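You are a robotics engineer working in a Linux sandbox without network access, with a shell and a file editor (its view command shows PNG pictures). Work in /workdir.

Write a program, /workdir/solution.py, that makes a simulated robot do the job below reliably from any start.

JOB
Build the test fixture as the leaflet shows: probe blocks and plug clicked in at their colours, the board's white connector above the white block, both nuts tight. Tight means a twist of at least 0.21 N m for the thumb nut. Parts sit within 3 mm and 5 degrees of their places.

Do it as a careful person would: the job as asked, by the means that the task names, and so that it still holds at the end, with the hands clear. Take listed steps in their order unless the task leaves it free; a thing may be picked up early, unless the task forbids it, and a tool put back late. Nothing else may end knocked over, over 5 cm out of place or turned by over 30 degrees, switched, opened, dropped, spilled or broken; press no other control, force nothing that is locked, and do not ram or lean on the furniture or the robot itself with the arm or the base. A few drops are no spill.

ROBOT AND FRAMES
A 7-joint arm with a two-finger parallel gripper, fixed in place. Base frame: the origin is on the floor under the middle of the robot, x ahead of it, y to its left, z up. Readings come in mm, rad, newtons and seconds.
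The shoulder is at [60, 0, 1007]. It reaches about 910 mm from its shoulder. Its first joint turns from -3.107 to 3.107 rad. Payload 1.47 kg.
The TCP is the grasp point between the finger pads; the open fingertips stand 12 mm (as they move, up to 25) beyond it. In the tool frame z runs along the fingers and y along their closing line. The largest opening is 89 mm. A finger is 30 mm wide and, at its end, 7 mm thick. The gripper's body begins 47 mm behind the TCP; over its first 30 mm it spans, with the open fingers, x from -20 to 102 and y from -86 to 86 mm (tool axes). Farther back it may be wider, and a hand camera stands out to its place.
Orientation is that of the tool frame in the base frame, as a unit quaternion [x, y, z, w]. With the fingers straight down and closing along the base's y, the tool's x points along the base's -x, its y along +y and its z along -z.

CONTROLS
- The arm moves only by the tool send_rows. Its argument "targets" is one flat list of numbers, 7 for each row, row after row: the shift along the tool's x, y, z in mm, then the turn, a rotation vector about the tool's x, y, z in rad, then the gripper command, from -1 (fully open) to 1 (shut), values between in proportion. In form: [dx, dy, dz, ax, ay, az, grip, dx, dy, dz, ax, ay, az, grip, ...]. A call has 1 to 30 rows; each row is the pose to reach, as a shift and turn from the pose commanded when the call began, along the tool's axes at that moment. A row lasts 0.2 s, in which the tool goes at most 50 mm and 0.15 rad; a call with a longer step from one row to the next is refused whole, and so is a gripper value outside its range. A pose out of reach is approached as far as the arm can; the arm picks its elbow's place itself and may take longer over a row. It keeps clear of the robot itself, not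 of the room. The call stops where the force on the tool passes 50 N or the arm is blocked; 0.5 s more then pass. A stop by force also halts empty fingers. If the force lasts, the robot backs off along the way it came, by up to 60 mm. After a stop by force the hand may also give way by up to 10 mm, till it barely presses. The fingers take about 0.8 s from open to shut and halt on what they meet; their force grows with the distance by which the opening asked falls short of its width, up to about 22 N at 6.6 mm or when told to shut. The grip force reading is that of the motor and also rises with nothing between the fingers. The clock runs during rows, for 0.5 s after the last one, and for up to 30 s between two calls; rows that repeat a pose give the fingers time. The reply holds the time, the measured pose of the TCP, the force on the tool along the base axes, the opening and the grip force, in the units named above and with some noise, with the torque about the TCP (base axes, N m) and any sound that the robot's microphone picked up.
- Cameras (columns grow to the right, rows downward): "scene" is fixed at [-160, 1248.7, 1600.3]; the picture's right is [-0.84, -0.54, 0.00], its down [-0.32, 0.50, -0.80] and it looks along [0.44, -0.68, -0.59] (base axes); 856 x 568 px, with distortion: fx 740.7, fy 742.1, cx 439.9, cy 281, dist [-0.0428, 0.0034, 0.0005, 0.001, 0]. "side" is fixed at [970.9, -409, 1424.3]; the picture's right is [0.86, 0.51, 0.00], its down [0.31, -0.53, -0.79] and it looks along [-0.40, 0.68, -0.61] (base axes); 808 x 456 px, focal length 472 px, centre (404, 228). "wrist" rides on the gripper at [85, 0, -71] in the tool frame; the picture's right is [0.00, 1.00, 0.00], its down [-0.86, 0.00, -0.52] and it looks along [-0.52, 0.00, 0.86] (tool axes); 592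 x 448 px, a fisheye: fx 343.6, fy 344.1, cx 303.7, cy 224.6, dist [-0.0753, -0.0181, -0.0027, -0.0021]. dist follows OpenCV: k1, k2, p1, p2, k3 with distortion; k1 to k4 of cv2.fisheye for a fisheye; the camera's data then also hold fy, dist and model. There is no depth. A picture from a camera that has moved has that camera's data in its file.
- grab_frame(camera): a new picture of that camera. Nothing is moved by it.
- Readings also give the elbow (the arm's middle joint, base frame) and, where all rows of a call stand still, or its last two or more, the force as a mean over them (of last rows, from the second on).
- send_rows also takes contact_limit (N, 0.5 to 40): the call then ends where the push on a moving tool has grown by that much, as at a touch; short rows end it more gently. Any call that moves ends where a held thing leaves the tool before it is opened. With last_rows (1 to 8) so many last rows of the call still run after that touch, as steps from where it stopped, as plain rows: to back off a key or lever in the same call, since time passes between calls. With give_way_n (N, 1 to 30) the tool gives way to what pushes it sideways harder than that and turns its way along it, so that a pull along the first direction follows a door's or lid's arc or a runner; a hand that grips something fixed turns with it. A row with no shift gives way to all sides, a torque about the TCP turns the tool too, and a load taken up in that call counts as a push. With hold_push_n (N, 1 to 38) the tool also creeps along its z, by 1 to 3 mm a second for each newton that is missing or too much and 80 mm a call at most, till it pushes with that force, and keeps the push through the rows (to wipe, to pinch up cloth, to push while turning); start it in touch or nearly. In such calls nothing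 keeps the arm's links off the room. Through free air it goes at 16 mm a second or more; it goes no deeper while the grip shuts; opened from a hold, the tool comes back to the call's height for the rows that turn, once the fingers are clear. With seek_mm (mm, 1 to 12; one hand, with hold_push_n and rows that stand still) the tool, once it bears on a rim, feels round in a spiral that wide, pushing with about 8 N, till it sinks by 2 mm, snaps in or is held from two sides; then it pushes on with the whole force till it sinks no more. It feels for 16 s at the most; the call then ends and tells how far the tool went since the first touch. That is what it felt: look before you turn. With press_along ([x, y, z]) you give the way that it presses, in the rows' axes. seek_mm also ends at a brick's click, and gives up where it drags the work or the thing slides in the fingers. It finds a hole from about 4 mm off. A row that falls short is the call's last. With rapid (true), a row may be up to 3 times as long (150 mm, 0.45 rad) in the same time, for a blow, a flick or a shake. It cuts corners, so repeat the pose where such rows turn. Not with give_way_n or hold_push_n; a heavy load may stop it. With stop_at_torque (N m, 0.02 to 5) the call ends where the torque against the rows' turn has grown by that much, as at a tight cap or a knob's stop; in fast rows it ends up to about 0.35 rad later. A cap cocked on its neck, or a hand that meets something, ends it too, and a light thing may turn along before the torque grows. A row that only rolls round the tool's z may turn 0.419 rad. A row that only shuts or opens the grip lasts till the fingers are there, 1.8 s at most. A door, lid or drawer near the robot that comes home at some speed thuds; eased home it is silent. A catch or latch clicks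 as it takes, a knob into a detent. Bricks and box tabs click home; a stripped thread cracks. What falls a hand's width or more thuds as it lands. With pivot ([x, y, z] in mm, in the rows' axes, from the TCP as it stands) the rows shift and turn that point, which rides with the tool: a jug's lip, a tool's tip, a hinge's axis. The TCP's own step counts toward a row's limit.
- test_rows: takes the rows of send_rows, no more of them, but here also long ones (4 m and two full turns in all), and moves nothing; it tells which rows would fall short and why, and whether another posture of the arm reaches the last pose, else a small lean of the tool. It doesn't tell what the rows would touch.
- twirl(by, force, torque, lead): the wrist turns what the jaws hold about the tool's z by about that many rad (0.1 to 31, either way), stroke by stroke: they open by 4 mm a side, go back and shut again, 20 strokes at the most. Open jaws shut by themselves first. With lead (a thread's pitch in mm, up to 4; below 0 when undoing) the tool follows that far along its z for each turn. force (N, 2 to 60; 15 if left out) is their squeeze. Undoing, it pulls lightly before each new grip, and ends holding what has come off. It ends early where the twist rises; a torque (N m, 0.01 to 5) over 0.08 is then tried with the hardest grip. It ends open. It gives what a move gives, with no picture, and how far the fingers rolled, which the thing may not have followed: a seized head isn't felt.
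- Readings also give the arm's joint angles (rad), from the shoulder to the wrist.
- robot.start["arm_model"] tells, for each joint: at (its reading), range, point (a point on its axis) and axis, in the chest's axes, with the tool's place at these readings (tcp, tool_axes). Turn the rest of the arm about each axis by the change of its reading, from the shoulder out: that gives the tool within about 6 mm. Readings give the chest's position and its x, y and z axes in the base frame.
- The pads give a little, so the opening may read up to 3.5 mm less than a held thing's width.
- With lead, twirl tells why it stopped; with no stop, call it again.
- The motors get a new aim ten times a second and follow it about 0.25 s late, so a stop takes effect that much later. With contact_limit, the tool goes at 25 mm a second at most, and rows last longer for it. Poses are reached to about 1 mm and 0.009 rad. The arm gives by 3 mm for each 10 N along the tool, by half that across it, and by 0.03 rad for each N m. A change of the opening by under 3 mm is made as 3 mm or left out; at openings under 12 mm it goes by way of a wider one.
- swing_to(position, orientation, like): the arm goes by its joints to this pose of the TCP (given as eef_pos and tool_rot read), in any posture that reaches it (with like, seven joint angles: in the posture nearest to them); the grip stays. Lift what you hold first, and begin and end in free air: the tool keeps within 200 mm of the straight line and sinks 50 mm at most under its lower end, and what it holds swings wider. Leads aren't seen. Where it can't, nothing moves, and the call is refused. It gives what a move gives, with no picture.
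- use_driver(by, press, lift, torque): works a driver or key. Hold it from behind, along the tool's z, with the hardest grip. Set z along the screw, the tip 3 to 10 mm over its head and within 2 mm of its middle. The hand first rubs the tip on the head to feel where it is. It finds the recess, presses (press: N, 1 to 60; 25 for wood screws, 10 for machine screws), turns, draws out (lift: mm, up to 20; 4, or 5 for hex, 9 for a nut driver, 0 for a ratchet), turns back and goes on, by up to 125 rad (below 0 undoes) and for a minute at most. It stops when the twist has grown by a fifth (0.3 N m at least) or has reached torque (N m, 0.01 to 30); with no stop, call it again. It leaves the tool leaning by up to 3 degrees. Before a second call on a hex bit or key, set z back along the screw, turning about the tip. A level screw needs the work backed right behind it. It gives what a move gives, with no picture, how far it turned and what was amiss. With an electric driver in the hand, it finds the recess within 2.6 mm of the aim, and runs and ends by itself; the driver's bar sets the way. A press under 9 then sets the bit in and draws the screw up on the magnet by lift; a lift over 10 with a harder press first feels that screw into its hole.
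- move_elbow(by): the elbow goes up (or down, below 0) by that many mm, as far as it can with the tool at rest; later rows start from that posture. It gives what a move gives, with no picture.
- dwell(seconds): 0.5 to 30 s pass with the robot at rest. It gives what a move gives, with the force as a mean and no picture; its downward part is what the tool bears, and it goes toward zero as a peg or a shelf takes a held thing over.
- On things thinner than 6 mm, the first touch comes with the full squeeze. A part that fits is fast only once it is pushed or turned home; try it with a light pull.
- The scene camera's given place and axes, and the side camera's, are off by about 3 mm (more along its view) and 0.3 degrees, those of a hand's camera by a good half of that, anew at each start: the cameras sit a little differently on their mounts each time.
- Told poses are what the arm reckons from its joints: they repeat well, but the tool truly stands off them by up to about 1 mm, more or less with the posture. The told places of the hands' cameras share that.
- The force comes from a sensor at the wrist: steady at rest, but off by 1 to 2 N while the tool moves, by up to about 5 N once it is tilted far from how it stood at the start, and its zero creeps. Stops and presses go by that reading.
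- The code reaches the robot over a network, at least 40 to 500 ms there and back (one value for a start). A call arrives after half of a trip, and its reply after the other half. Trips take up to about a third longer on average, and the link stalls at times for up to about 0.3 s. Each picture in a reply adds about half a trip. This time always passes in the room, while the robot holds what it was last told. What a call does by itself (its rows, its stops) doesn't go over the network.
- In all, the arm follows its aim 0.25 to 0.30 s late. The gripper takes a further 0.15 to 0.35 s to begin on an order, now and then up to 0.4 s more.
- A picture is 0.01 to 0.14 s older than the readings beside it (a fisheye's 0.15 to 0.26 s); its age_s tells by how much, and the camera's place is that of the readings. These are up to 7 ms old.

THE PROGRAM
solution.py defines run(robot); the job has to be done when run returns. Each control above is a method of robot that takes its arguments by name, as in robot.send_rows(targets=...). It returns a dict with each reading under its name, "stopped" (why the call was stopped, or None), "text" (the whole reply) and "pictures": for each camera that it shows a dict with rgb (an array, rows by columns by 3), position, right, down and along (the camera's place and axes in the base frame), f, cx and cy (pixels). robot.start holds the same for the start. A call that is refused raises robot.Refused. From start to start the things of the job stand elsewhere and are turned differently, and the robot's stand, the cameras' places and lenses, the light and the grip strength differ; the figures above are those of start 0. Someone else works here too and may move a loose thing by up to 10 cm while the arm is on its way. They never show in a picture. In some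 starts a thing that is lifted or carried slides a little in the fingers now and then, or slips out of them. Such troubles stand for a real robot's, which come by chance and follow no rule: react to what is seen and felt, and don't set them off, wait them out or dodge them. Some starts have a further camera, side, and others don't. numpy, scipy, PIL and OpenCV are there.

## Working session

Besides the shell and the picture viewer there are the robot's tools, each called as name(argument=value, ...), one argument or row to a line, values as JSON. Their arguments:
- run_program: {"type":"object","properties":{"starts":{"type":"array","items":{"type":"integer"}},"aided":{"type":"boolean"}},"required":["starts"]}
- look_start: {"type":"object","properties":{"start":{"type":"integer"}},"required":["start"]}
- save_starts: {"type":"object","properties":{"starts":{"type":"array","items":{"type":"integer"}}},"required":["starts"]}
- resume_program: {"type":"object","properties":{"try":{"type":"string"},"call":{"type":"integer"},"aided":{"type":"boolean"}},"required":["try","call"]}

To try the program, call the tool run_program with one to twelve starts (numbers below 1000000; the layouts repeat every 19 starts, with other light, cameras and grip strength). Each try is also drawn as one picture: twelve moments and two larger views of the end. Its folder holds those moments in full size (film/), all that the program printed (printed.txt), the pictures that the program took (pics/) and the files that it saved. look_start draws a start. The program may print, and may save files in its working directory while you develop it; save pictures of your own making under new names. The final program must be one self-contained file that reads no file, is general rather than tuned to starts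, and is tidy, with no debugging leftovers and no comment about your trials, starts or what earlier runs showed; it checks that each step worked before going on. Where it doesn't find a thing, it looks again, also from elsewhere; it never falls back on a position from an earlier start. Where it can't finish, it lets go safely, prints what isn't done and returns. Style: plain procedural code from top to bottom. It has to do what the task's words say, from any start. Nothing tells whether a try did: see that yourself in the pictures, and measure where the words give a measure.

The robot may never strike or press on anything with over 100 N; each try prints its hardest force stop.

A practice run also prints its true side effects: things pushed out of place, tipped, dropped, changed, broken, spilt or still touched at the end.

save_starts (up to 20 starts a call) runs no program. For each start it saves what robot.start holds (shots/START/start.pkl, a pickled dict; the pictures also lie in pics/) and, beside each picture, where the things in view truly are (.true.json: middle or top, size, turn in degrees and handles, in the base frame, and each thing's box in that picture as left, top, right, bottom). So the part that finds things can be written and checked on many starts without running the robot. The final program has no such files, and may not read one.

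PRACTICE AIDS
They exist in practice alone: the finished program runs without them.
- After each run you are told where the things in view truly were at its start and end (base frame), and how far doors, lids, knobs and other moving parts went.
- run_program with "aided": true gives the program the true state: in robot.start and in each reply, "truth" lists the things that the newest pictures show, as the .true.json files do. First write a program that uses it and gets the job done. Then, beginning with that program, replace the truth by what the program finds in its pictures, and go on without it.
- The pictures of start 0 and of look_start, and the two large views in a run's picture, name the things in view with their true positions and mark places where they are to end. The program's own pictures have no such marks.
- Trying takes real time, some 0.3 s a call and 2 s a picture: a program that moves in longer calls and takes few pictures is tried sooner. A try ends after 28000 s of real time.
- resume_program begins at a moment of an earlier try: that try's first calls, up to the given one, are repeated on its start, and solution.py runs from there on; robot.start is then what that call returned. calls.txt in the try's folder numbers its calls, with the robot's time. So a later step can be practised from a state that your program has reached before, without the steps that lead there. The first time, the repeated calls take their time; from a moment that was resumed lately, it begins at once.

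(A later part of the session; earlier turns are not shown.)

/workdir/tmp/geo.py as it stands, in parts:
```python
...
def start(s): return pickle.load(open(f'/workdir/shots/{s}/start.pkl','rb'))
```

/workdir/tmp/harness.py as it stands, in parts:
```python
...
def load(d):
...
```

```bash
cd /workdir && cat src/g_grasp* src/h_build*
```

```text
# ---------------------------------------------------------------- choosing a grasp

@lru_cache(None)
def grasps_of(name):
    """Ways to hold a part, the firmest first: a cost, the tool's pose in the part's frame, the width."""
    grasps = []
    leans = np.radians([*np.arange(-90, 31, 7.5), *([] if name in PLATES else [-135, -120, -105, 90, 105, 120])])
    for turn, width, half, low, high, extra in GRIPS[name]:
        face = np.stack(np.meshgrid(np.linspace(-half, half, int(half) + 1), [0],
                                    np.linspace(low, high, int(high - low) + 2)), -1).reshape(-1, 3)
        offsets = range(-90, 91, 10) if half > 50 else range(-12, 13, 4)
        places = list(product(leans, offsets))
        if name in ROUND:  # on a lying part, these bring the fingertips just short of the table
            places += [(lean, np.sign(lean) * (15 * abs(np.cos(lean)) + 1.3 - width / 2)) for lean in leans]
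            length = round(np.ptp(SHAPES[name].points[:, 2]))
            by_its_ends = hand_down((1.5 - width / 2) * UP, 0) @ pose((0, 0, -fingertip(length)))
            grasps.append((7, pose(turn=ON_SIDE) @ by_its_ends, length))
        for (lean, offset), depth in product(places, np.arange(high - 20, high + 6, 1.5)):
            tool = hand_down((offset, 0, depth), 0, lean) @ pose((0, 0, -fingertip(width)))
            on_pad = carry(inverse(tool), face)
            inside = np.minimum(15 - np.abs(on_pad[:, 0]), fingertip(width) - on_pad[:, 2])
            touch = (inside > 0.5) & (on_pad[:, 2] > fingertip(width) - 22)
            on_board = name == "board" and half < 50 and depth - 15 * abs(np.sin(lean)) < low - 2
            if touch.any() and inside[touch].max() > 2.5 and not on_board:
                span = norm(np.ptp(face[touch], axis=0))
                cost = (extra + 2 * abs(lean) + 12 / inside[touch].max() + 6 / (span + 1)
                        + abs(on_pad[touch, 0].mean()) / 10 + (face[touch, 0].mean() / (span + 5)) ** 2
                        + abs(offset) / 60 + abs(depth - high + 12) / 40)
                grasps.append((cost, pose(turn=turn * UP) @ tool, width))
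    return sorted(grasps, key=lambda grasp: grasp[0])


@lru_cache(None)
def end_grasps_of(name):
    """Ways to hold an overturned plate near one end, where it can swivel between the fingers. None is firm."""
    end = SHAPES[name].points[:, 0].max()
    return [(cost / 10, other_side(name) @ grasp, width) for cost, grasp, width in grasps_of(name)
            if 10 < end - abs(carry(grasp, (0, 0, fingertip(width)))[0]) < 35]


def overturned(name, at):
    return name in PLATES and at[2, 2] < 0


def turns_about(name):
    """The turns about its own axis that leave a part as it is."""
    count = 24 if name in ROUND else 1 if name == "board" else 2
    return [pose(turn=2 * np.pi * k / count * UP) for k in range(count)]


def arm_cost(tool, rise):
    """How awkward it is for the arm to be at this pose and to rise from it."""
    joints = posture(tool)
    if joints is None or posture(raised(tool, rise)) is None:
        return np.inf
    return 0.05 * abs(joints[6]) + 0.5 * (abs(joints[6]) > 2.75) + 0.5 * abs(joints[2])


def cheapest(options, rise):
    """Of (cost, tool pose, opening), the one that costs least with the arm's trouble added."""
    best = (np.inf, None, None)
    bounds = [cost + 0.05 * abs(polar(tool)[5]) for cost, tool, _ in options]
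    for k in np.argsort(bounds)[:8]:
        cost, tool, opening = options[k]
        if bounds[k] < best[0]:
            best = min(best, (cost + arm_cost(tool, rise), tool, opening), key=lambda option: option[0])
    return best


def possible(tool):
    return tool[2, 2] < -0.3 and distance_out(carry(tool, (0, 0, -WRIST_BACK))) < WRIST_REACH


def ways_to_take(name, part, grasp, width, clutter, near, avoid):
    """The tool poses that have this grasp on a part, each with a cost and an opening.

    near is the clutter with a margin."""
    either_end = name not in TELLTALES and name not in PLATES and abs(part[2, 2]) < 0.5
    ends = [part, part @ pose(turn=OVERTURNED)] if either_end else [part]
    ways = []
    for tool in filter(possible, [end @ turn @ grasp for end in ends for turn in turns_about(name)]):
        cost = 2 * (1 + tool[2, 2]) + 2 * sum(norm(gap(tool, other)[1]) < 0.4 for other in avoid)
        for spare, extra in ((16, 0), (8, 0.4)):
            points = carry(tool, hand_points(width, width + spare))
            if clearance(S.solid, points) > 0.9:
                snag, tight = max(0, 0.5 - clearance(clutter, points)), clearance(near, points) < 0
                ways.append((cost + extra + 0.8 * tight + min(snag, 1) + snag / 2, tool, width + spare))
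                if not snag and not tight:
                    break
    return ways


def ways_to_set(goals, grasp, width, heights):
    """The tool poses that hold a part at one of the goals with this grasp and have room to let go."""
    return [(0, tool, width + RELEASE) for tool in filter(possible, [goal @ grasp for goal in goals])
            if clearance(heights, carry(tool, hand_points(width, width + RELEASE))) > 1.2]


def choose_grasp(name, part, clutter, goals, heights, avoid, best):
    """How to take a part from among clutter and set it down at one of the goals among heights.

    None where no way costs less than best. Grasps near the tool poses in avoid have failed and cost more."""
    plan, near = None, cv2.dilate(clutter, np.ones((3, 3), np.uint8))
    for cost, grasp, width in end_grasps_of(name) if overturned(name, part) else grasps_of(name):
        if cost > best:
            break
        sets = ways_to_set(goals, grasp, width, heights)
        takes = ways_to_take(name, part, grasp, width, clutter, near, avoid) if sets else []
        takes = [way for way in takes if cost + way[0] < best]
        take_cost, take, opening = cheapest(takes, 70)
        set_cost, tool, _ = cheapest(sets, 125) if cost + take_cost < best else (np.inf, None, None)
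        if cost + take_cost + set_cost < best:
            best = cost + take_cost + set_cost
            plan = SimpleNamespace(take=take, opening=opening, width=width, held=inverse(grasp),
                                   goal=tool @ inverse(grasp), cost=best)
    return plan


def resting(name, at):
    """The pose at, raised or lowered till the part rests on the table."""
    return raised(at, TABLE - carry(at, SHAPES[name].points)[:, 2].min())


def stopovers(name, part, spot, heights):
    """Poses at a free spot from which a part is easier to take, in kinds, each kind with a cost.

    The first kind has the part upright, or a plate on end, to be laid flat. The second prepares for that."""
    points = SHAPES[name].points
    upright = [resting(name, pose(spot, yaw * UP)) for yaw in np.arange(24) * np.pi / 12]
    upright = [at for at in upright if clearance(heights, carry(at, points)) > -4] or upright
    if overturned(name, part):
        shift = points[:, 0].max() * (1 - np.cos(STEEP))
        on_end = [at @ pose((end * shift, 0, 0), (0, end * STEEP, 0)) for at in upright for end in (-1, 1)]
        return (on_end, 0), ([at @ other_side(name) for at in upright], 9)
    yaws = bearing(spot) + np.arange(-2, 2.1, 0.5)
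    slanting = [hand_down(spot + 25 * UP, yaw, -1.05) for yaw in yaws]
    roomy = [clearance(heights, carry(tool, hand_points(14, 50))) > -3 and arm_cost(tool, 70) < 1 for tool in slanting]
    lying = [pose(spot, (yaw + np.pi) * UP) @ pose(turn=ON_END) @ pose(turn=k * np.pi / 2 * UP)
             for yaw in (yaws[roomy] if any(roomy) else yaws) for k in range(4) if name not in PLATES]
    return (upright, 2.5), (lying, 5.5)


def plan_move(name, part, clutter, goal, avoid, stages):
    """How to take a part to goal, or None, and the stage: 0, or the kind of stopover that it goes to first."""
    plan = choose_grasp(name, part, clutter, [goal @ turn for turn in turns_about(name)], S.solid, avoid, 14)
    best, stage = plan.cost if plan else 20, 0
    if stages and best > 7:
        spot = free_spot()
        heights = np.maximum(S.solid, map_clutter(best_views(S.survey, spot, 6), name, pose(spot)))
        for k, (goals, extra) in enumerate(stopovers(name, part, spot, heights)[:stages], 1):
            goals = [resting(name, at) for at in goals]
            detour = choose_grasp(name, part, clutter, goals, heights, avoid, best - extra)
            if detour:
                plan, best, stage = detour, detour.cost + extra, k
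    return plan, stage


# ---------------------------------------------------------------- taking a part

def holding(part):
    """The tool's pose that puts the held part at this pose."""
    return part @ inverse(S.held.pose)


def take(name, part, views, plan):
    """Has a last look at a part from just above, grips it and lifts it."""
    hover = raised(plan.take, CLUTTER)
    travel(hover)
    settle(hover)
    view = snap()
    if fit(looks(name, part), part, [view], (2, 2, 1, 0.02, 0.02, 0.03), (5, 3, 2), fixture())[1] < 0.25:
        raise Trouble(f"the {name} is no longer where it was")
    tool = refit(name, part, views + [view]) @ inverse(part) @ plan.take
    set_opening(plan.opening)
    if feel(tool, 7, step=5) > 2.5:
        raise Trouble(f"the fingers met something on the way to the {name}")
    set_opening(0)
    if abs(S.width - plan.width + 0.5) > 3.5:
        set_opening(plan.opening)
        raise Trouble(f"the {name} was not gripped as planned")
    held = plan.held.copy()
    held[[0, 2], 3] = (inverse(S.tool) @ tool @ plan.held)[[0, 2], 3]
    S.held = SimpleNamespace(name=name, width=S.width, pose=held, taken_at=S.tool)
    S.leads[name].pop(0)
    move(raised(S.aim, 30), step=10)


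def look_in_hand():
    """Corrects the held part's pose where it has slid in the fingers. Gives the picture."""
    view, shape = snap(), SHAPES[S.held.name]
    tool, others = tool_of(view), fixture()
    part, closing = tool @ S.held.pose, tool[:3, 1]
    axes = pose(turn=np.arctan2(-closing[0], closing[1]) * UP)
    _, unmoved = fit(shape, part, [view], (0.7, 0.2, 0.7, 0.005, 0.01, 0.005), (5, 3, 2, 2), others, axes)
    starts, spread = [(2, 0), (5, 0), (10, 0)], (0.5, 0.2, 5, 0.005, 0.01, 0.005)
    if S.held.name in PLATES:  # of a small part, one picture only tells how far it has sunk
        starts, spread = starts + [(3, 0.2), (3, -0.2)], (5, 0.2, 5, 0.01, 0.15, 0.005)
    fits = [fit(shape, nudged(part, -drop * UP, pitch * closing), [view], spread, (20, 14, 8, 5, 3, 2, 2), others, axes)
            for drop, pitch in starts]
    slid, score = max(fits, key=lambda found: found[1])
    if score > max(unmoved + 0.15, 0.45) and (S.held.name in PLATES or slid[2, 3] < part[2, 3] - 1.5):
        S.held.pose = inverse(tool) @ slid
    return view


def let_go():
    """Opens the fingers a little, lifts them clear and opens them wide."""
    S.held = None
    set_opening(min(S.width + RELEASE, FULL_OPENING))
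    move(raised(S.aim, 20), step=10)
    move(raised(S.aim, max(20, 8 - clearance(S.wide, carry(S.aim, hand_points(0, 89))))))
    set_opening(FULL_OPENING)


def lay_flat():
    """Lowers the held end of a plate that stands on its other end. The plate swivels between the fingertips."""
    part, pad = S.tool @ S.held.pose, pose((0, 0, fingertip(S.width) - 8))
    slab, grip = SHAPES[S.held.name].solids[0], S.aim @ pad
    span = grip[:3, 3] - carry(part, (-np.sign(part[2, 0]) * slab.ring.max(), 0, slab.low))
    hinge = np.cross(UP, span) / norm(span[:2])
    fall = np.arcsin(span[2] / norm(span)) - np.arcsin(45 / norm(span))
    tilt = np.arccos(-grip[2, 2])
    aims = [nudged(grip, carry(pose(turn=hinge * fall * share), span) - span, -hinge * tilt * min(1.5 * share, 1))
            @ inverse(pad) for share in np.linspace(0, 1, 21)[1:]]
    follow(aims, contact_limit=12)


def set_down(tool):
    """Sets the held part down at a free place of the bench, where it rests with the tool at about this pose."""
    name, part = S.held.name, tool @ S.held.pose
    sag = max(0, TABLE - carry(part, SHAPES[name].points)[:, 2].min())
    travel(raised(tool, 30 + sag))
    feel(raised(tool, -4), 4)
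    if name in PLATES and abs(part[2, 0]) > np.sin(STEEP) - 0.05:
        lay_flat()
    S.leads[name].insert(0, part[:3, 3])
    let_go()


def draw_out(name, part, clutter):
    """Puts the shut fingertips lightly on a part that is hemmed in, and draws it toward more room."""
    body = carry(part, SHAPES[name].solids[0].points)
    top = np.r_[body[:, :2].mean(0), body[:, 2].max()]
    heights = np.maximum(S.solid, clutter)
    room = np.minimum(cv2.distanceTransform(np.uint8(heights < body[:, 2].min() + 12), cv2.DIST_L2, 5) * CELL, 60)
    ways = [45 * np.array([np.cos(angle), np.sin(angle), 0]) for angle in np.arange(16) * np.pi / 8]
    ways.sort(key=lambda way: max(abs(distance_out(top + way) - 540) - 80, 0) / 2
              - sample(room, cells_of(top + np.outer((0.3, 0.6, 1), way))[None]).mean())
    spins = (0, 0.6, -0.6, 1.2, -1.2, 1.8, -1.8, 2.4, -2.4)
    for way, lean, spin in product(ways[:5], (0, -0.25, -0.5, -0.75), spins):
        tool = hand_down(top, bearing(top) + spin, lean) @ pose((15 * (lean < 0), 0, -fingertip(0)))
        path = [nudged(tool, share * way) for share in np.linspace(0, 1, 10)]
        if all(clearance(S.solid, carry(raised(at, -4), hand_points(0, 0))) > 0 for at in path) and all(
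                arm_cost(at, 70) < np.inf for at in path[::9]):
            set_opening(0)
            travel(raised(tool, CLUTTER))
            feel(raised(tool, -12), 3, step=4)
            down = [float(v) for v in -UP @ S.aim[:3, :3]]
            send(line_to(nudged(S.aim, way), 3), hold_push_n=5, press_along=down)
            S.leads[name].insert(0, top + way)
            return move(raised(S.aim, CLUTTER), step=10)


# ---------------------------------------------------------------- fitting a part in

def above(goal):
    """How far the held part is above goal."""
    return (S.tool @ S.held.pose)[2, 3] - goal[2, 3]


def click_in(goal):
    """Pushes a block or the plug into its socket. Tells whether it clicked home."""
    S.heard = ""
    feel(holding(raised(goal, -6)), 4, step=2)
    if above(goal) > 2.5 and "snap" not in S.heard:
        press(25, seek_mm=4)
    for force in (25, 32):
        if above(goal) < 5 and "snap" not in S.heard:
            press(force, rows=8)
            press(1, rows=6)
    return "snap" in S.heard and above(goal) < 5


def slide_on(name, goal, entry):
    """Lowers a part past the rim that is entry above goal, feeling for the hole where it catches.

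    Tells whether it got down to goal."""
    near = min(entry / 2, 5)
    feel(holding(raised(goal, max(entry - 8, -2))), 3, step=2)
    for _ in range(3):
        if above(goal) < entry - 5:
            for _ in range(2):
                if above(goal) > 1.5:
                    feel(raised(S.aim, -2 - above(goal)), 6, step=4)
        height = above(goal)
        if height < (2 if name in PLATES else near):
            return True
        press(8, seek_mm=4)
        if above(goal) > height - 1.5:
            break
    return above(goal) < near


def insert(name, goal):
    """Brings the held part to goal."""
    foot = SHAPES[name].points[:, 2].min()
    over = raised(goal, S.base[2, 3] + POST_TOP + HEADROOM + 4 - goal[2, 3] - foot)
    for _ in range(2):
        travel(holding(over))
        if base_has_moved(look_in_hand()):
            raise Trouble("the base has been moved")
        if norm(gap(S.aim, holding(over))[0]) > 1:
            move(holding(over))
        ease(holding(raised(goal, ENTRY[name] + 7)))
        settle(holding(raised(goal, ENTRY[name] + 7)), 0.3)
        home = click_in(goal) if name in CLICKS else slide_on(name, goal, ENTRY[name])
        if home and norm(gap(S.tool, holding(goal))[0][:2]) < 6:
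            return
        move(raised(S.aim, ENTRY[name] + 12 - above(goal)), step=8)
    raise Trouble(f"the {name} did not go in")


def round_nut(nut):
    """The tool's pose with the fingers round a nut, as nearly upright as the arm can have it."""
    for lean in np.arange(0, 0.3, 0.02):
        tool = hand_down(carry(nut, (0, 0, 3)), bearing(nut[:3, 3]), -lean) @ pose((0, 0, 6 - fingertip(30)))
        if posture(raised(tool, 50)) is not None:
            return tool
    raise Stuck("a post is out of reach")


def tighten(goal):
    """Screws down a nut that stands on its post's thread till it is tight."""
    tool = round_nut(raised(goal, THREAD))
    set_opening(46, wait=False)
    travel(raised(tool, 30))
    settle(raised(tool, 30), 0.3)
    feel(tool, 6, step=5)
    rolled, tight = 0, False
    while not tight and rolled < 90:
        reply = S.robot.twirl(by=31, force=15, torque=NUT_TORQUE, lead=NUT_PITCH)
        tight, rolled = "torque asked" in (note(reply) or ""), rolled + max(reply["fingers rolled"], 10)
        S.aim = S.tool
        set_opening(S.width, wait=False)
    let_go()
    if not (tight and seen_in_place("nut", goal)):
        raise Trouble("a nut did not run down to a tight seat")


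def shown_at(name, goal, views):
    """Whether the views show a part at goal."""
    if not views:
        return False
    at, score = fit(SHAPES[name], goal, views, (1, 1, 2, 0.02, 0.02, 0.02), (8, 5, 3, 2, 2), fixture())
    shift, tilt = norm(gap(goal, at)[0]), norm(at[2, :2])
    return score > (0.2 if name == "pin" else 0.4) and shift < 2.5 and tilt < (0.02 if name in PLATES else 0.07)


def seen_in_place(name, goal):
    """Whether a part that has just been let go of is at goal. Where one picture leaves doubt, it takes more."""
    view = snap()
    return shown_at(name, goal, [view]) or shown_at(name, goal, [view, *look_at(goal[:3, 3])])


# ---------------------------------------------------------------- the job

def fetch(name, goal, avoid):
    """Finds a part and takes it so that it can go to goal. Gives goal, turned as suits the grasp."""
    stages = 2
    while True:
        part, views = locate(name, fallen=bool(avoid))
        clutter = map_clutter(views + best_views(S.survey, part[:3, 3], 3), name, part)
        plan, stage = plan_move(name, part, clutter, goal, avoid, stages)
        if not plan and stages == 2:
            draw_out(name, part, clutter)
        avoid.append(plan.take if plan else S.aim)
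        if not plan:
            raise Trouble(f"the {name} could not be gripped where it lay")
        S.leads[name].insert(0, part[:3, 3])
        take(name, part, views, plan)
        if not stage:
            return plan.goal
        set_down(holding(plan.goal))
        stages = stage - 1


def attempt(tries, step, *args):
    """Runs a step, and runs it again where it fails."""
    for _ in range(tries - 1):
        try:
            return step(*args)
        except Trouble as trouble:
            print(f"{trouble}; trying again")
    return step(*args)


def mend():
    """After a failed try: measures the base anew, and puts back a pin that has come out."""
    views = measure_base(S.base) or find_base()
    for step in S.placed[-2:] if views and S.placed[-1:] and S.placed[-1][0] == "pin" else ():
        name, place = step
        if name == "pin" and not shown_at(name, S.base @ place, views):
            S.placed = [other for other in S.placed if other is not step]
            map_room()
            build_in(name, place)


def bring(name, place, avoid):
    """Takes a part to this place in the fixture and lets go of it. avoid gathers the tool poses tried on it."""
    if S.held:
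        set_down(S.held.taken_at)
        mend()
    elif avoid and name not in CLICKS and shown_at(name, S.base @ place, look_at((S.base @ place)[:3, 3])):
        return
    goal = fetch(name, S.base @ place, avoid)
    insert(name, goal)
    attempt(2, let_go)
    if name not in CLICKS and not seen_in_place(name, goal):
        S.leads[name].insert(0, goal[:3, 3])
        raise Trouble(f"the {name} is not in its place")


def build_in(name, place):
    """One step of the leaflet."""
    attempt(12, bring, name, raised(place, THREAD) if name == "nut" else place, [])
    if name == "nut":
        attempt(3, tighten, S.base @ place)
    S.placed.append((name, place))
    map_room()


def withdraw():
    """Puts down what the hand still holds and takes the open hand clear of everything."""
    try:
        if S.held:
            attempt(2, set_down, S.held.taken_at)
        heading = bearing(S.aim[:3, 3])
        attempt(2, travel, hand_down(around(heading, 420, TABLE + LOOK_HEIGHT), heading))
        set_opening(FULL_OPENING)
    except (Trouble, S.robot.Refused) as trouble:
        print(f"The hand could not be withdrawn: {trouble}.")


def run(robot):
    wake(robot)
    S.mount_error, S.mat_tint = np.eye(4), np.array([4.6, -MAT_REDNESS, -0.05])
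    S.base, S.leaflet, S.placed, S.leads = None, None, [], {}
    map_room()
    try:
        raise_elbow()
        if not find_base():
            raise Stuck("the fixture's base was not found")
        for name, place in STEPS:
            build_in(name, pose(place))
        print("The fixture is built and both nuts are tight.")
    except (Trouble, Stuck, robot.Refused) as trouble:
        print(f"Stopped: {trouble}. Not done:", ", ".join(name for name, _ in STEPS[len(S.placed):]))
    withdraw()
```

```bash
cd /workdir && cat tmp/tail.py tmp/mk.py tmp/mkres2.py tmp/sl.py tmp/logs.py; ls runs | tail -15
```

```text
# ======== dev tail
import sys as _sys, time as _time, pickle as _pk
_sys.path.insert(0,'/workdir/tmp')
from harness import Spy
TN={'base':'fixture base','plug':'orange coding plug','brass spacer':'short brass spacer','carrier':'brown carrier plate','pin':'locating pin','board':'sample board','black spacer':'long black spacer','clear plate':'clear pressure plate','nut':'thumb nut',**{c+' block':c+' probe block' for c in SOCKETS}}
_LOG=[]; _STATE=[]
def log(*a):
    if not _LOG: _LOG.append(open('log.txt','w'))
    print(f"[{S.robot.n} {S.robot.last.get('time_s',0):.0f}s]",*a,file=_LOG[0],flush=True)
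def _true(name,at):
    c=[t for t in S.robot.truth or [] if t['name']==TN[name]]
    if not c: return 'no truth'
    t=min(c,key=lambda t:norm(np.array(t['centre'])-at[:3,3]))
    return f"err {at[:3,3]-t['centre']} tilt {np.degrees(np.arccos(np.clip(at[2,2],-1,1))):.0f}/{t['tilt']} dyaw {0 if name in ROUND else (np.degrees(yaw_of(at))-t['yaw']+90)%180-90:.1f}"
def _keep(what,**k):
    _STATE.append(dict(what=what,pic=len(S.robot.meta)-1,call=S.robot.n,base=S.base,placed=list(S.placed),mount=S.mount_error,leaflet=S.leaflet,held=None if not S.held else dict(vars(S.held)),**k)); _pk.dump(_STATE,open('state.pkl','wb'))
def _wrap(name,after=None,before=None,tag=None):
    f=globals()[name]
    def g(*a,**k):
        old=S.robot.tag
        if tag: S.robot.tag=tag(*a,**k)
        b=before(*a,**k) if before else None
        try: r=f(*a,**k)
        except Trouble as t:
            log('!!',name,t); raise
        finally: S.robot.tag=old
        if after: after(r,b,*a,**k)
        return r
    globals()[name]=g
def _st(): r=S.robot.last; return f"F {np.array(r['force'])} w {S.width} {(r.get('stopped') or '')[:90]} {r.get('heard') or ''}"
def _rel(): return '' if not S.held or S.base is None else f"part {carry(inverse(S.base),(S.tool@S.held.pose)[:3,3])}"
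_wrap('survey',lambda r,b,*a:log('survey',len(S.survey)),tag=lambda *a:'survey')
_wrap('measure_base',lambda r,b,*a:not r and log('!! base bad',S.last_fit[1]) or r and (log(f'base {S.last_fit[1]:.2f}',S.base[:3,3],_true('base',raised(S.base,33)),'leaflet',None if S.leaflet is None else S.leaflet[:2,3]),_keep('base')),tag=lambda *a:'base')
_wrap('locate',lambda r,b,n,fallen:(log('located',n,r[0][:3,3],_true(n,r[0]),'fallen'*fallen),_keep('located',name=n,part=r[0])),tag=lambda n,fallen:'look '+n)
_wrap('choose_grasp',lambda p,b,n,*a:log('plan',None if p is None else f"cost {p.cost:.1f} w {p.width}/{p.opening} tip {carry(inverse(p.held),(0,0,fingertip(p.width)))} lean {np.degrees(np.arccos(np.clip(-p.held[2,2],-1,1))):.0f} spin {polar(p.take)[5]:.1f} t {_time.process_time()-b:.1f}"),lambda *a:_time.process_time())
_wrap('refit',lambda r,b,n,p,v:len(v)>2 and (log('refit',gap(p,r)[0],_true(n,r),f'hover {fit(looks(n,p),p,v[-1:],(2,2,1,.02,.02,.03),(5,3,2))[1]:.2f}'),_keep('hover',name=n,part=r)))
_wrap('take',lambda r,b,*a:log('taken',_st()),tag=lambda n,*a:'hover '+n)
def _lih(r,b):
    d=inverse(b)@S.held.pose
    log('inhand',_true(S.held.name,S.tool@b),'' if np.allclose(b,S.held.pose) else f'SLID {S.held.pose[:3,3]-b[:3,3]} {np.degrees(turn_of(d))} '+_true(S.held.name,S.tool@S.held.pose)); _keep('inhand',before=b)
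_wrap('look_in_hand',_lih,lambda:S.held.pose.copy(),tag=lambda:'held '+S.held.name)
_wrap('feel',lambda r,b,*a,**k:log('  feel',f'left {r:.1f}',_rel(),_st()))
_wrap('press',lambda r,b,*a,**k:log('  press',_rel(),_st()))
_wrap('tighten',lambda r,b,*a:log('tighten',r)); _wrap('round_nut',lambda r,b,*a:log('round nut',r[:3,3],f'lean {np.degrees(np.arccos(min(1,-r[2,2]))):.1f}'))
_note=note
def note(r):
    if 'rolled' in r.get('text',''): log('  twirl',np.array(r['eef_pos']),r['force'],r['ft_torque'],r.get('stopped'),r.get('heard'),{k:v for k,v in r.items() if 'roll' in k})
    if r.get('heard') not in (None,'snap') or (r.get('stopped') and not any(k in r['stopped'] for k in('as much as was asked','it sank','torque asked'))): log('  !! reply',r.get('heard'),r.get('stopped'),r['eef_pos'])
    return _note(r)
_fit=fit
def fit(*a,**k): S.last_fit=_fit(*a,**k); return S.last_fit
_wrap('seen_in_place',lambda r,b,n,g:(log('seen',f'{S.last_fit[1]:.2f}',*gap(g,S.last_fit[0]),_true(n,g),'' if r else '!! NOT IN PLACE'),_keep('seen',name=n,goal=g)),tag=lambda n,g:'done '+n)
_wrap('look_for',lambda r,b,n,l,f,d:f and _keep('lookfor',name=n,lead=l,found=r and r[0]))
_wrap('base_has_moved',lambda r,b,v:r and log('BASE MOVED')); _wrap('free_spot',lambda r,b:log('free spot',r)); _wrap('look_at',lambda r,b,p:log('look',p[:2].round(),len(r)))
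_wrap('plan_move',lambda r,b,*a:r[1] and log('STAGE',r[1])); _wrap('draw_out',lambda r,b,n,p,c:log('!! DRAWN',_st(),S.tool[:3,3])); _wrap('lay_flat',lambda r,b:log('!! LAID',_st(),polar(S.tool))); _wrap('unwind',lambda r,b:log('!! UNWOUND',b,S.joints),lambda:S.joints); _wrap('ease'); _wrap('travel'); _wrap('move'); _wrap('insert'); _wrap('set_down',lambda r,b,*a:log('set down'))
_wrap('build_in',lambda r,b,n,p:log('== done',n))
_run=run
def run(robot):
    spy=Spy(robot); S.robot=spy; t0=_time.time()
    try: _run(spy)
    except Exception as e:
        import traceback; log('!! CRASH',traceback.format_exc()); print('CRASH',repr(e),[(t.name,t.lineno) for t in traceback.extract_tb(e.__traceback__)][-3:])
    print('calls',spy.n,'pics',len(spy.meta),'time',spy.last.get('time_s'),'real',round(_time.time()-t0))
import sys; sys.path.insert(0,'/workdir/tmp')
from harness import source
s=source()
if 'final' not in sys.argv: s+=open('/workdir/tmp/tail.py').read()
for f in sys.argv[1:]:
    if f.endswith('.py'): s+=open(f).read()
open('/workdir/solution.py','w').write(s); compile(s,'solution.py','exec'); print(len(s.splitlines()),'lines')
# usage: mkres2.py nplaced last [extra code]  -> resumes any try: finds the base anew, first step as a retry
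import sys,subprocess
n,last=int(sys.argv[1]),int(sys.argv[2]); extra=sys.argv[3] if len(sys.argv)>3 else 'pass'
open('/workdir/tmp/res.py','w').write(f'''

def _run(robot):
    wake(SimpleNamespace(start={{**robot.start,'arm_model':_pk.load(open('/workdir/shots/0/start.pkl','rb'))['arm_model']}})); S.robot=robot
    S.mount_error,S.mat_tint=np.eye(4),np.array([4.6,-MAT_REDNESS,-0.05])
    S.base,S.leaflet,S.placed,S.leads=None,None,[(n,pose(p)) for n,p in STEPS[:{n}]],{{}}
    map_room()
    try:
        move(raised(S.aim,max(1,1000-S.aim[2,3]))); raise_elbow(); find_base()
        {extra}
        for k,(name,place) in list(enumerate(STEPS))[{n}:{last}]:
            if k=={n}:
                attempt(6,bring,name,pose(place),[np.eye(4)]); S.placed.append((name,pose(place))); map_room()
            else: build_in(name,pose(place))
        print('done')
    except (Trouble,Stuck) as t: print('Stopped',t)
''')
subprocess.run(['python','tmp/mk.py','tmp/res.py'])
import sys,re
d,a,b=sys.argv[1],int(sys.argv[2]),int(sys.argv[3])
for i,l in enumerate(open(d+'/log.txt').read().splitlines()):
    if a<=i<=b:
        l=re.sub(r' +',' ',l); l=re.sub(r'stopped in row \d+: the force on the tool changed by as much.*','TOUCH',l); l=re.sub(r'; the commanded.*one','',l); l=re.sub(r'\(the readings.*stop\)','',l)
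        if re.search(r'!! (insert|travel|take|move) ',l) and 'dropped' in l: continue
        print(i,l[:150])
import sys,re,glob,collections
seen=collections.defaultdict(list); hov=collections.defaultdict(list)
for d in sys.argv[1:]:
    name=None; L=open(d+'/log.txt').read().splitlines(); out=[]; looks=0
    for l in L:
        m=re.search(r'located ([a-z ]+) \[',l)
        if m: name=m.group(1)
        m=re.search(r'seen ([\d.]+) \[([^\]]*)\]',l)
        if m: seen[name].append((float(m.group(1)),round(max(abs(float(x)) for x in m.group(2).split()),1)))
        m=re.search(r'hover ([\d.]+)',l)
        if m: hov[name].append(float(m.group(1)))
        flag=any(k in l for k in('!!','SLID','BASE','free spot','set down','None','tighten False')) or bool('survey' in l and name)
        m=re.search(r'plan cost ([\d.]+)',l); flag|=bool(m and float(m.group(1))>4)
        m=re.search(r'(inhand|refit .*\]) err \[([^\]]*)\] tilt (\d+)/(\d+)',l)
        if m:
            e=max(abs(float(x)) for x in m.group(2).split()); t=int(m.group(4)); t=min(t,180-t)
            flag|=(2<e<60) or abs(t-int(m.group(3)))>3 and e<60
        flag|='press' in l and 'it sank and bears again' not in l or ('press' in l and ('block' in name or name=='plug') and 'snap' not in l)
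        if flag: out.append(f'   {name}: '+re.sub(r'; the commanded.*','',re.sub(r' +',' ',l))[:190])
    print(d,L[-1][:40],'presses',sum('press' in l for l in L),'inhand',sum('inhand' in l for l in L)); print('\n'.join(out[:25]))
for n in seen: print(f'{n:13s} seen min {min(seen[n])} maxoff {max(o for s,o in seen[n])} hover min {min(hov[n])}')
025_start129
026_start129
027_start97
028_start97
029_start133
029_start134
029_start135
029_start136
029_start138
029_start139
029_start140
029_start141
029_start142
029_start148
030_start140
```

```bash
cd /workdir && cat tmp/harness.py; ls runs/030_start140 | head; wc -l runs/030_start140/log.txt; python tmp/sl.py runs/030_start140 0 200 | cut -c1-170 | head -120
```

```text
import sys, pickle, time, numpy as np, glob
np.set_printoptions(suppress=True,linewidth=200,precision=2)
def source(skip=()):
    return ''.join(open(f).read() for f in sorted(glob.glob('/workdir/src/*.py')) if not any(k in f for k in skip))
class Spy:
    def __init__(s,robot):
        s._r=robot; s.start=robot.start; s.Refused=robot.Refused; s.last=robot.start; s.meta=[]; s.tag=''; s.truth=robot.start.get('truth'); s.n=0
    def __getattr__(s,name):
        f=getattr(s._r,name)
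        def call(**kw):
            r=f(**kw); s.n+=1
            if r.get('truth'): s.truth=r['truth']
            if name=='grab_frame':
                s.meta.append(dict(tag=s.tag,cam=kw['camera'],call=s.n,truth=r.get('truth'),r={k:v for k,v in s.last.items() if k in('eef_pos','tool_rot','width','joint angles','time_s')}))
                pickle.dump(s.meta,open('meta.pkl','wb'))
            elif 'eef_pos' in r: s.last=r
            return r
        return call
def load(d):
    import json,cv2
    meta=pickle.load(open(d+'/meta.pkl','rb')); out=[]
    fs=[f for f in sorted(glob.glob(d+'/pics/*.png'),key=lambda f:int(f.split('/')[-1].split('_')[0])) if not f.split('/')[-1].startswith('000')]
    fs=fs[len(fs)-len(meta):] if len(fs)>len(meta) else fs
    for m,f in zip(meta,fs):
        c=json.load(open(f[:-3]+'json'))
        for k in('position','right','down','along','dist'):
            if k in c: c[k]=np.array(c[k],float)
        c['rgb']=cv2.imread(f)[...,::-1].copy(); out.append(dict(m,c=c,file=f))
    return out
calls.txt
film
film.png
log.txt
meta.pkl
pics
printed.txt
solution.py
state.pkl
130 runs/030_start140/log.txt
0 [6 1262s] !! UNWOUND [-2.19 0.72 3. 2.58 -0.15 0.83 0.12] [-1.78 -0. 2.56 1.83 0. 1.31 -0. ]
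1 [12 1272s] !! UNWOUND [-2.06 0.73 2.9 2.57 -0.26 0.85 0.21] [-1.71 -0. 2.5 1.83 0. 1.31 0. ]
2 [18 1283s] !! UNWOUND [-1.52 0.74 2.88 2.57 -0.28 0.86 0.21] [-1.23 0. 2.54 1.84 -0. 1.3 -0. ]
3 [24 1293s] !! UNWOUND [-1.02 0.73 2.91 2.56 -0.24 0.85 0.19] [-0.69 0. 2.53 1.83 0. 1.31 0. ]
4 [30 1303s] !! UNWOUND [-0.7 -0.12 2.42 1.92 0.15 0.59 -0.11] [-0.6 -0. 2.35 1.83 0. 1.31 -0.01]
5 [36 1313s] !! UNWOUND [-0.83 -0.15 2.18 1.93 0.22 0.59 -0.14] [-0.7 -0. 2.09 1.83 -0. 1.31 0. ]
6 [42 1322s] !! UNWOUND [-1.02 -0.21 2. 1.92 0.35 0.6 -0.23] [-0.79 0. 1.83 1.83 -0. 1.31 -0. ]
7 [48 1333s] !! UNWOUND [-1.5 -0.16 2.15 1.92 0.23 0.59 -0.15] [-1.36 -0.01 2.05 1.83 0.01 1.32 -0. ]
8 [51 1337s] survey 8
9 [55 1350s] !! UNWOUND [-2.38 -0.1 2.72 1.92 0.08 0.58 -0.06] [-2.27 -0. 2.62 1.83 0.01 1.31 -0.01]
10 [61 1362s] !! UNWOUND [-1.33 0.73 2.87 2.57 -0.29 0.85 0.23] [-1.04 -0. 2.52 1.83 0. 1.31 0. ]
11 [66 1370s] !! UNWOUND [-0.85 0.74 2.9 2.57 -0.26 0.85 0.2 ] [ 0.53 0.33 1.66 1.82 -0.34 1.37 0.26]
12 [85 1391s] survey 7
13 [102 1422s] base 0.77 [300.26 505.95 772. ] err [ 0.26 -0.05 -0. ] tilt 0/0 dyaw 0.0 leaflet [368.8 701.14]
14 [108 1432s] look [382. 506.] 2
15 [112 1446s] !! UNWOUND [ 0.21 0.53 2.05 2.5 -0.85 0.71 0.75] [ 0.79 0.46 1.7 1.81 -0.46 1.41 0.36]
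16 [119 1455s] !! UNWOUND [ 0.34 0.65 1.98 2.49 -0.98 0.8 0.84] [ 0.85 0.6 1.75 1.8 -0.59 1.47 0.45]
17 [123 1460s] look [-200. 418.] 2
18 [123 1460s] located pin [-199.28 418.02 746.87] err [-0.28 0.02 -0.13] tilt 90/90 dyaw 0.0 fallen
19 [123 1460s] plan None
20 [127 1473s] !! UNWOUND [-0.44 0.34 2.41 2.56 -0.33 0.51 0.09] [ 0.5 0.25 1.64 1.82 -0.25 1.34 0.2 ]
21 [133 1486s] !! UNWOUND [-2.18 0.71 2.99 2.57 -0.15 0.83 0.11] [-1.79 0. 2.58 1.84 -0. 1.3 0. ]
22 [139 1496s] !! UNWOUND [-1.52 0.73 2.89 2.56 -0.26 0.86 0.21] [-1.17 0. 2.48 1.83 0. 1.31 -0. ]
23 [145 1507s] !! UNWOUND [-0.93 0.74 2.83 2.56 -0.34 0.87 0.27] [-0.7 -0.01 2.53 1.83 0.01 1.31 -0. ]
24 [151 1516s] !! UNWOUND [-0.7 -0.12 2.42 1.92 0.15 0.59 -0.11] [-0.6 0.01 2.35 1.84 -0. 1.3 -0. ]
25 [157 1526s] !! UNWOUND [-0.84 -0.16 2.19 1.91 0.22 0.6 -0.15] [-0.7 -0. 2.1 1.83 0.01 1.31 -0. ]
26 [163 1536s] !! UNWOUND [-1.01 -0.21 2. 1.92 0.33 0.6 -0.23] [-0.59 -0.02 1.63 1.83 0.02 1.31 -0.02]
27 [169 1547s] !! UNWOUND [-1.43 -0.18 2.08 1.92 0.27 0.6 -0.18] [-1.26 -0.01 1.96 1.83 0.01 1.31 -0.01]
28 [172 1551s] survey 8
29 [172 1551s] free spot [-193.9 564.1 740. ]
30 [172 1551s] plan cost 8.5 w 14/30 tip [ 7.29 0. -3. ] lean 30 spin 0.0 t 7.1
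31 [172 1551s] plan None
32 [172 1551s] STAGE 1
33 [175 1566s] !! UNWOUND [-2.03 -0.12 2.35 1.93 0.15 0.58 -0.1 ] [-1.9 -0. 2.25 1.83 -0. 1.31 0.01]
34 [181 1582s] !! UNWOUND [-1.11 -0.42 3.06 2.77 -0.04 -1. 0.04] [-0.75 -0. 2.71 1.83 0. 1.31 -0. ]
35 [185 1589s] !! UNWOUND [-1.14 0.13 3.01 2.76 -0.8 -0.15 0.62] [ 0.59 0.33 1.65 1.81 -0.34 1.36 0.27]
36 [186 1592s] !! travel the arm stopped on its way: fell short
37 [186 1592s] !! take the arm stopped on its way: fell short
38 [189 1598s] !! UNWOUND [ 0.36 0.16 1.7 2.46 -2.89 0.2 2.73] [ 0.71 0.56 1.73 1.8 -0.55 1.45 0.42]
39 [196 1608s] look [382. 506.] 2
40 [203 1620s] !! UNWOUND [ 0.35 0.67 1.98 2.49 -1. 0.82 0.86] [ 0.87 0.61 1.74 1.79 -0.6 1.48 0.45]
41 [207 1624s] look [-199. 418.] 2
42 [207 1624s] located pin [-198.88 418.44 746.88] err [ 0.12 0.44 -0.12] tilt 90/90 dyaw 0.0 fallen
43 [207 1624s] plan None
44 [211 1638s] !! UNWOUND [-0.82 0.27 2.8 2.57 -0.07 0.48 -0.1 ] [ 0.49 0.27 1.66 1.83 -0.28 1.34 0.22]
45 [217 1651s] !! UNWOUND [-2.17 0.72 2.98 2.58 -0.16 0.83 0.13] [-1.79 -0.01 2.58 1.82 0.01 1.32 0. ]
46 [223 1661s] !! UNWOUND [-1.53 0.74 2.89 2.57 -0.27 0.85 0.2 ] [-1.17 0. 2.48 1.83 -0.01 1.31 0. ]
47 [229 1672s] !! UNWOUND [-1.02 0.73 2.9 2.56 -0.25 0.86 0.2 ] [-0.66 -0. 2.49 1.83 0. 1.31 -0. ]
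48 [235 1682s] !! UNWOUND [-0.66 -0.12 2.38 1.93 0.15 0.58 -0.1 ] [-0.57 -0. 2.31 1.83 0. 1.31 0. ]
49 [241 1693s] !! UNWOUND [-0.81 -0.16 2.16 1.92 0.26 0.59 -0.17] [-0.66 -0.01 2.05 1.83 0.01 1.31 -0.01]
50 [247 1704s] !! UNWOUND [-1.96 -0.09 3.01 1.93 0.01 0.57 -0.01] [-1.87 -0. 2.92 1.83 0. 1.31 -0. ]
51 [253 1714s] !! UNWOUND [-1.79 -0.11 2.46 1.93 0.12 0.58 -0.08] [-1.69 -0. 2.39 1.83 -0. 1.31 0. ]
52 [256 1718s] survey 8
53 [256 1718s] free spot [-193.9 564.1 740. ]
54 [256 1718s] plan cost 10.5 w 14/30 tip [ 7.29 0. -3. ] lean 30 spin -0.0 t 6.1
55 [256 1718s] plan cost 6.9 w 14/30 tip [-4. 0. 0.] lean 90 spin -0.0 t 0.8
56 [256 1718s] STAGE 2
57 [259 1732s] !! UNWOUND [-1.91 -0.15 2.22 1.92 0.22 0.58 -0.15] [-1.76 0. 2.12 1.84 -0.01 1.31 0. ]
58 [267 1744s] refit [-0.02 -0.04 -0.01] err [ 0.1 0.39 -0.12] tilt 90/90 dyaw 0.0 hover 0.26
59 [269 1748s] feel left -0.5 F [-0.1 1.8 0.7] w 29.6 
60 [271 1751s] taken F [-0.1 1.7 0.5] w 13.3 
61 [276 1760s] feel left 3.7 part [-493.98 58.6 -25.4 ] F [-0.3 1.8 0.9] w 13.3 TOUCH
62 [280 1767s] set down
63 [289 1776s] look [-194. 564.] 2
64 [289 1776s] located pin [-194.05 563.82 746.87] err [-1.05 -0.18 -0.13] tilt 90/90 dyaw 0.0 fallen
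65 [289 1776s] plan None
66 [318 1816s] survey 8
67 [318 1816s] free spot [-201.9 426.1 740. ]
68 [318 1816s] plan cost 10.5 w 14/30 tip [ 7.29 0. -3. ] lean 30 spin -0.0 t 6.5
69 [318 1816s] STAGE 1
70 [326 1836s] refit [0.02 0.27 0.02] err [-1.03 0.09 -0.11] tilt 90/90 dyaw 0.0 hover 0.55
71 [328 1840s] feel left 0.3 F [-1.3 2.7 1.6] w 30.0 
72 [330 1843s] taken F [-0.7 2.4 1.1] w 13.3 
73 [334 1853s] feel left 4.1 part [-502.46 -79.48 -19.34] F [0.2 1. 1.2] w 13.3 TOUCH
74 [338 1858s] set down
75 [344 1867s] !! UNWOUND [ 0.3 0.54 2. 2.48 -0.88 0.72 0.77] [ 0.81 0.43 1.68 1.81 -0.43 1.4 0.33]
76 [348 1872s] look [-202. 426.] 2
77 [348 1872s] located pin [-202.02 426.35 752.49] err [-0.02 -0.65 0.49] tilt 0/180 dyaw 0.0 fallen
78 [348 1872s] plan cost 2.4 w 14/30 tip [ 0. 0. -3.] lean 0 spin 0.5 t 0.5
79 [351 1879s] !! UNWOUND [-0.61 0.27 2.58 2.54 -0.18 0.49 -0.01] [ 0.5 0.27 1.64 1.82 -0.27 1.34 0.21]
80 [359 1891s] refit [0.14 0.29 0.03] err [ 0.12 -0.36 0.52] tilt 0/180 dyaw 0.0 hover 0.98
81 [361 1896s] feel left -0.4 F [-0.1 1.3 0.7] w 30.4 
82 [363 1898s] taken F [0. 0.8 0.7] w 13.3 
83 [368 1906s] inhand err [ 0.01 -0.3 1.12] tilt 0/179 dyaw 0.0 
84 [374 1916s] feel left 1.9 part [81.99 0.24 36.41] F [-0.6 0.3 3.7] w 13.3 
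85 [380 1922s] seen 0.28 [-0.26 0.06 0.42] [-0. -0. 0.] err [ 0.26 -0.03 0. ] tilt 0/180 dyaw 0.0 
86 [386 1930s] look [539. 601.] 2
87 [386 1930s] located board [538.92 601.05 757.97] err [-0.08 0.05 -0.03] tilt 15/15 dyaw -0.1 
88 [386 1930s] plan cost 3.5 w 22/38 tip [0. 0. 1.5] lean 38 spin 1.0 t 1.8
89 [393 1940s] refit [ 0.08 -0.09 -0.02] err [-0. -0.04 -0.05] tilt 14/15 dyaw -0.2 hover 0.81
90 [395 1945s] feel left -0.6 F [-0.8 1.4 1.4] w 38.0 
91 [397 1948s] taken F [-1. 1.9 0.3] w 22.0 
92 [402 1954s] !! UNWOUND [ 0.83 1.31 2.52 -0.06 -2.18 1.56 -1.02] [ 0.83 1.3 2.51 -0.07 -2.17 1.57 -1. ]
93 [405 1957s] !! UNWOUND [ 0.82 1.3 2.67 -0.06 -2.33 1.58 -0.99] [ 0.82 1.3 2.67 -0.05 -2.33 1.59 -0.98]
94 [406 1958s] !! travel the arm stopped on its way: fell short
95 [406 1958s] !! insert the arm stopped on its way: fell short
96 [408 1960s] !! UNWOUND [ 0.81 1.29 2.95 -0.06 -2.6 1.59 -0.98] [ 0.81 1.29 2.94 -0.05 -2.6 1.6 -0.98]
97 [408 1960s] !! travel no free way was found
98 [408 1960s] !! set_down no free way was found
99 [410 1962s] !! UNWOUND [ 0.81 1.29 2.94 -0.05 -2.6 1.6 -0.98] [ 0.81 1.28 2.94 -0.07 -2.6 1.59 -0.98]
100 [410 1962s] !! travel no free way was found
101 [410 1962s] !! set_down no free way was found
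102 [412 1964s] !! UNWOUND [ 0.81 1.28 2.94 -0.07 -2.6 1.59 -0.98] [ 0.81 1.28 2.94 -0.07 -2.6 1.6 -0.96]
103 [412 1964s] !! travel no free way was found
104 [412 1964s] !! set_down no free way was found
105 [414 1966s] !! UNWOUND [ 0.81 1.28 2.94 -0.07 -2.6 1.6 -0.96] [ 0.81 1.29 2.93 -0.05 -2.6 1.61 -0.96]
106 [414 1966s] !! travel no free way was found
107 [414 1966s] !! set_down no free way was found
108 [416 1968s] !! UNWOUND [ 0.81 1.29 2.93 -0.05 -2.6 1.61 -0.96] [ 0.81 1.28 2.93 -0.06 -2.6 1.62 -0.95]
109 [416 1968s] !! travel no free way was found
110 [416 1968s] !! set_down no free way was found
111 [418 1970s] !! UNWOUND [ 0.81 1.28 2.93 -0.06 -2.6 1.62 -0.95] [ 0.81 1.27 2.93 -0.08 -2.6 1.61 -0.94]
112 [418 1970s] !! travel no free way was found
113 [418 1970s] !! set_down no free way was found
114 [420 1972s] !! UNWOUND [ 0.81 1.27 2.93 -0.08 -2.6 1.61 -0.94] [ 0.81 1.28 2.93 -0.06 -2.6 1.62 -0.94]
115 [420 1972s] !! travel no free way was found
116 [420 1972s] !! set_down no free way was found
117 [422 1974s] !! UNWOUND [ 0.81 1.28 2.93 -0.06 -2.6 1.62 -0.94] [ 0.81 1.28 2.92 -0.05 -2.6 1.63 -0.92]
118 [422 1974s] !! travel no free way was found
119 [422 1974s] !! set_down no free way was found
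```

```bash
cd /workdir && grep -n "swing_to\|move_elbow" runs/030_start140/calls.txt | head -30; head -c 1500 runs/030_start140/calls.txt; wc -l runs/030_start140/calls.txt
```

```text
14:14 18.1 s move_elbow
18:18 22.4 s move_elbow
43:43 64.0 s move_elbow
77:77 125.4 s move_elbow
79:79 127.2 s move_elbow
81:81 129.0 s move_elbow
82:82 129.9 s move_elbow
86:86 134.4 s move_elbow
104:104 157.8 s move_elbow
204:204 308.6 s move_elbow
347:347 523.5 s move_elbow
351:351 529.3 s move_elbow
386:386 576.7 s move_elbow
426:426 631.1 s move_elbow
430:430 635.6 s move_elbow
446:446 670.9 s move_elbow
473:473 707.3 s move_elbow
518:518 784.7 s move_elbow
538:538 827.7 s move_elbow
577:577 888.4 s move_elbow
647:647 1001.7 s move_elbow
652:652 1011.3 s move_elbow
662:662 1024.5 s move_elbow
666:666 1028.9 s move_elbow
670:670 1033.2 s move_elbow
732:732 1115.6 s move_elbow
736:736 1122.5 s move_elbow
740:740 1127.4 s move_elbow
753:753 1147.6 s move_elbow
758:758 1157.9 s move_elbow
1 0.1 s grab_frame
2 5.7 s send_rows
3 6.8 s send_rows
4 6.9 s grab_frame
5 9.0 s send_rows
6 10.1 s send_rows
7 10.2 s grab_frame
8 12.3 s send_rows
9 13.4 s send_rows
10 13.5 s grab_frame
11 15.8 s send_rows
12 16.9 s send_rows
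13 17.0 s grab_frame
14 18.1 s move_elbow
15 20.2 s send_rows
16 21.2 s send_rows
17 21.3 s grab_frame
18 22.4 s move_elbow
19 24.6 s send_rows
20 25.6 s send_rows
21 25.7 s grab_frame
22 28.0 s send_rows
23 29.0 s send_rows
24 29.2 s grab_frame
25 31.3 s send_rows
26 32.4 s send_rows
27 32.5 s grab_frame
28 42.0 s send_rows
29 43.0 s send_rows
30 43.1 s grab_frame
31 46.3 s send_rows
32 47.3 s send_rows
33 47.4 s grab_frame
34 51.0 s send_rows
35 52.0 s send_rows
36 52.2 s grab_frame
37 55.7 s send_rows
38 56.8 s send_rows
39 57.1 s grab_frame
40 60.2 s send_rows
41 61.3 s send_rows
42 61.4 s grab_frame
43 64.0 s move_elbow
44 70.3 s send_rows
45 71.3 s send_rows
46 71.5 s grab_frame
47 73.0 s send_rows
48 74.1 s send_rows
49 74.2 s grab_frame
50 77.5 s send_rows
51 78.3 s send_rows
52 79.2 s send_rows
53 80.1 s send_rows
54 81.0 s send_rows
55 82.0 s send_rows
56 82.2 s grab_frame
57 83.7 s send_rows
58 86.2 s send_rows
59 88.0 s send_rows
60 89.2 s send_rows
61 90.2 s send_rows
62 94.5 s send_rows
63 95.6 s send_rows
64 95.7 s grab_frame
65 100.6 s send_rows
66 101.4 s send_rows
67 102.3 s send_rows
68 103.1 s send_rows
69 104.0 s send_rows
70 105.9 s send_rows
71 111.4 s send_rows
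72 112.7 s send_rows
73 113.7 s send_rows
74 115.0 s send_rows
75 1245 runs/030_start140/calls.txt
```

```bash
cd /workdir && grep -c swing_to runs/030_start140/calls.txt; sed -n 815,860p runs/030_start140/calls.txt; python - <<'E'
import pickle,numpy as np
np.set_printoptions(suppress=True,precision=3,linewidth=160)
s=pickle.load(open('shots/0/start.pkl','rb'))
for k,v in s['arm_model'].items(): print(k,np.array(v))
E
```

```text
27
815 1248.2 s move_elbow
816 1252.0 s send_rows
817 1253.1 s send_rows
818 1254.0 s send_rows
819 1255.3 s move_elbow
820 1255.5 s grab_frame
821 1256.6 s move_elbow
822 1258.4 s send_rows
823 1262.0 s swing_to
824 1263.7 s send_rows
825 1264.7 s send_rows
826 1264.9 s grab_frame
827 1266.0 s move_elbow
828 1268.5 s send_rows
829 1272.1 s swing_to
830 1274.9 s send_rows
831 1276.0 s send_rows
832 1276.1 s grab_frame
833 1277.3 s move_elbow
834 1278.9 s send_rows
835 1282.6 s swing_to
836 1285.3 s send_rows
837 1286.3 s send_rows
838 1286.4 s grab_frame
839 1287.6 s move_elbow
840 1289.3 s send_rows
841 1293.0 s swing_to
842 1295.1 s send_rows
843 1296.1 s send_rows
844 1296.2 s grab_frame
845 1297.3 s move_elbow
846 1299.1 s send_rows
847 1302.6 s swing_to
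848 1305.2 s send_rows
849 1306.3 s send_rows
850 1306.4 s grab_frame
851 1307.6 s move_elbow
852 1309.5 s send_rows
853 1312.7 s swing_to
854 1315.3 s send_rows
855 1316.5 s send_rows
856 1316.7 s grab_frame
857 1317.7 s move_elbow
858 1319.6 s send_rows
859 1322.5 s swing_to
860 1325.4 s send_rows
at [ 1.46   1.064 -2.074  2.065  0.884  1.713  2.352]
range [[-3.054  3.054]
 [-2.025  2.059]
 [-3.054  3.054]
 [-0.052  3.159]
 [-3.054  3.054]
 [-1.658  3.107]
 [-3.054  3.054]]
point [[ 60.    0.    0. ]
 [ 60.    0.    0. ]
 [ 88.4 254.5 142.3]
 [132.7 237.2 164.5]
 [409.4  43.9 261.4]
 [409.4  43.9 261.4]
 [462.9 -10.  164.4]]
axis [[ 0.     0.     1.   ]
 [-0.994  0.111  0.   ]
 [ 0.097  0.869  0.486]
 [ 0.527  0.369 -0.766]
 [ 0.698 -0.702  0.141]
 [ 0.709  0.705 -0.   ]
 [-0.001  0.    -1.   ]]
slides [False False False False False False False]
tcp [462.8 -10.   14.6]
tool_axes [[-1.    -0.001  0.001]
 [-0.001  1.     0.   ]
 [-0.001  0.    -1.   ]]
```

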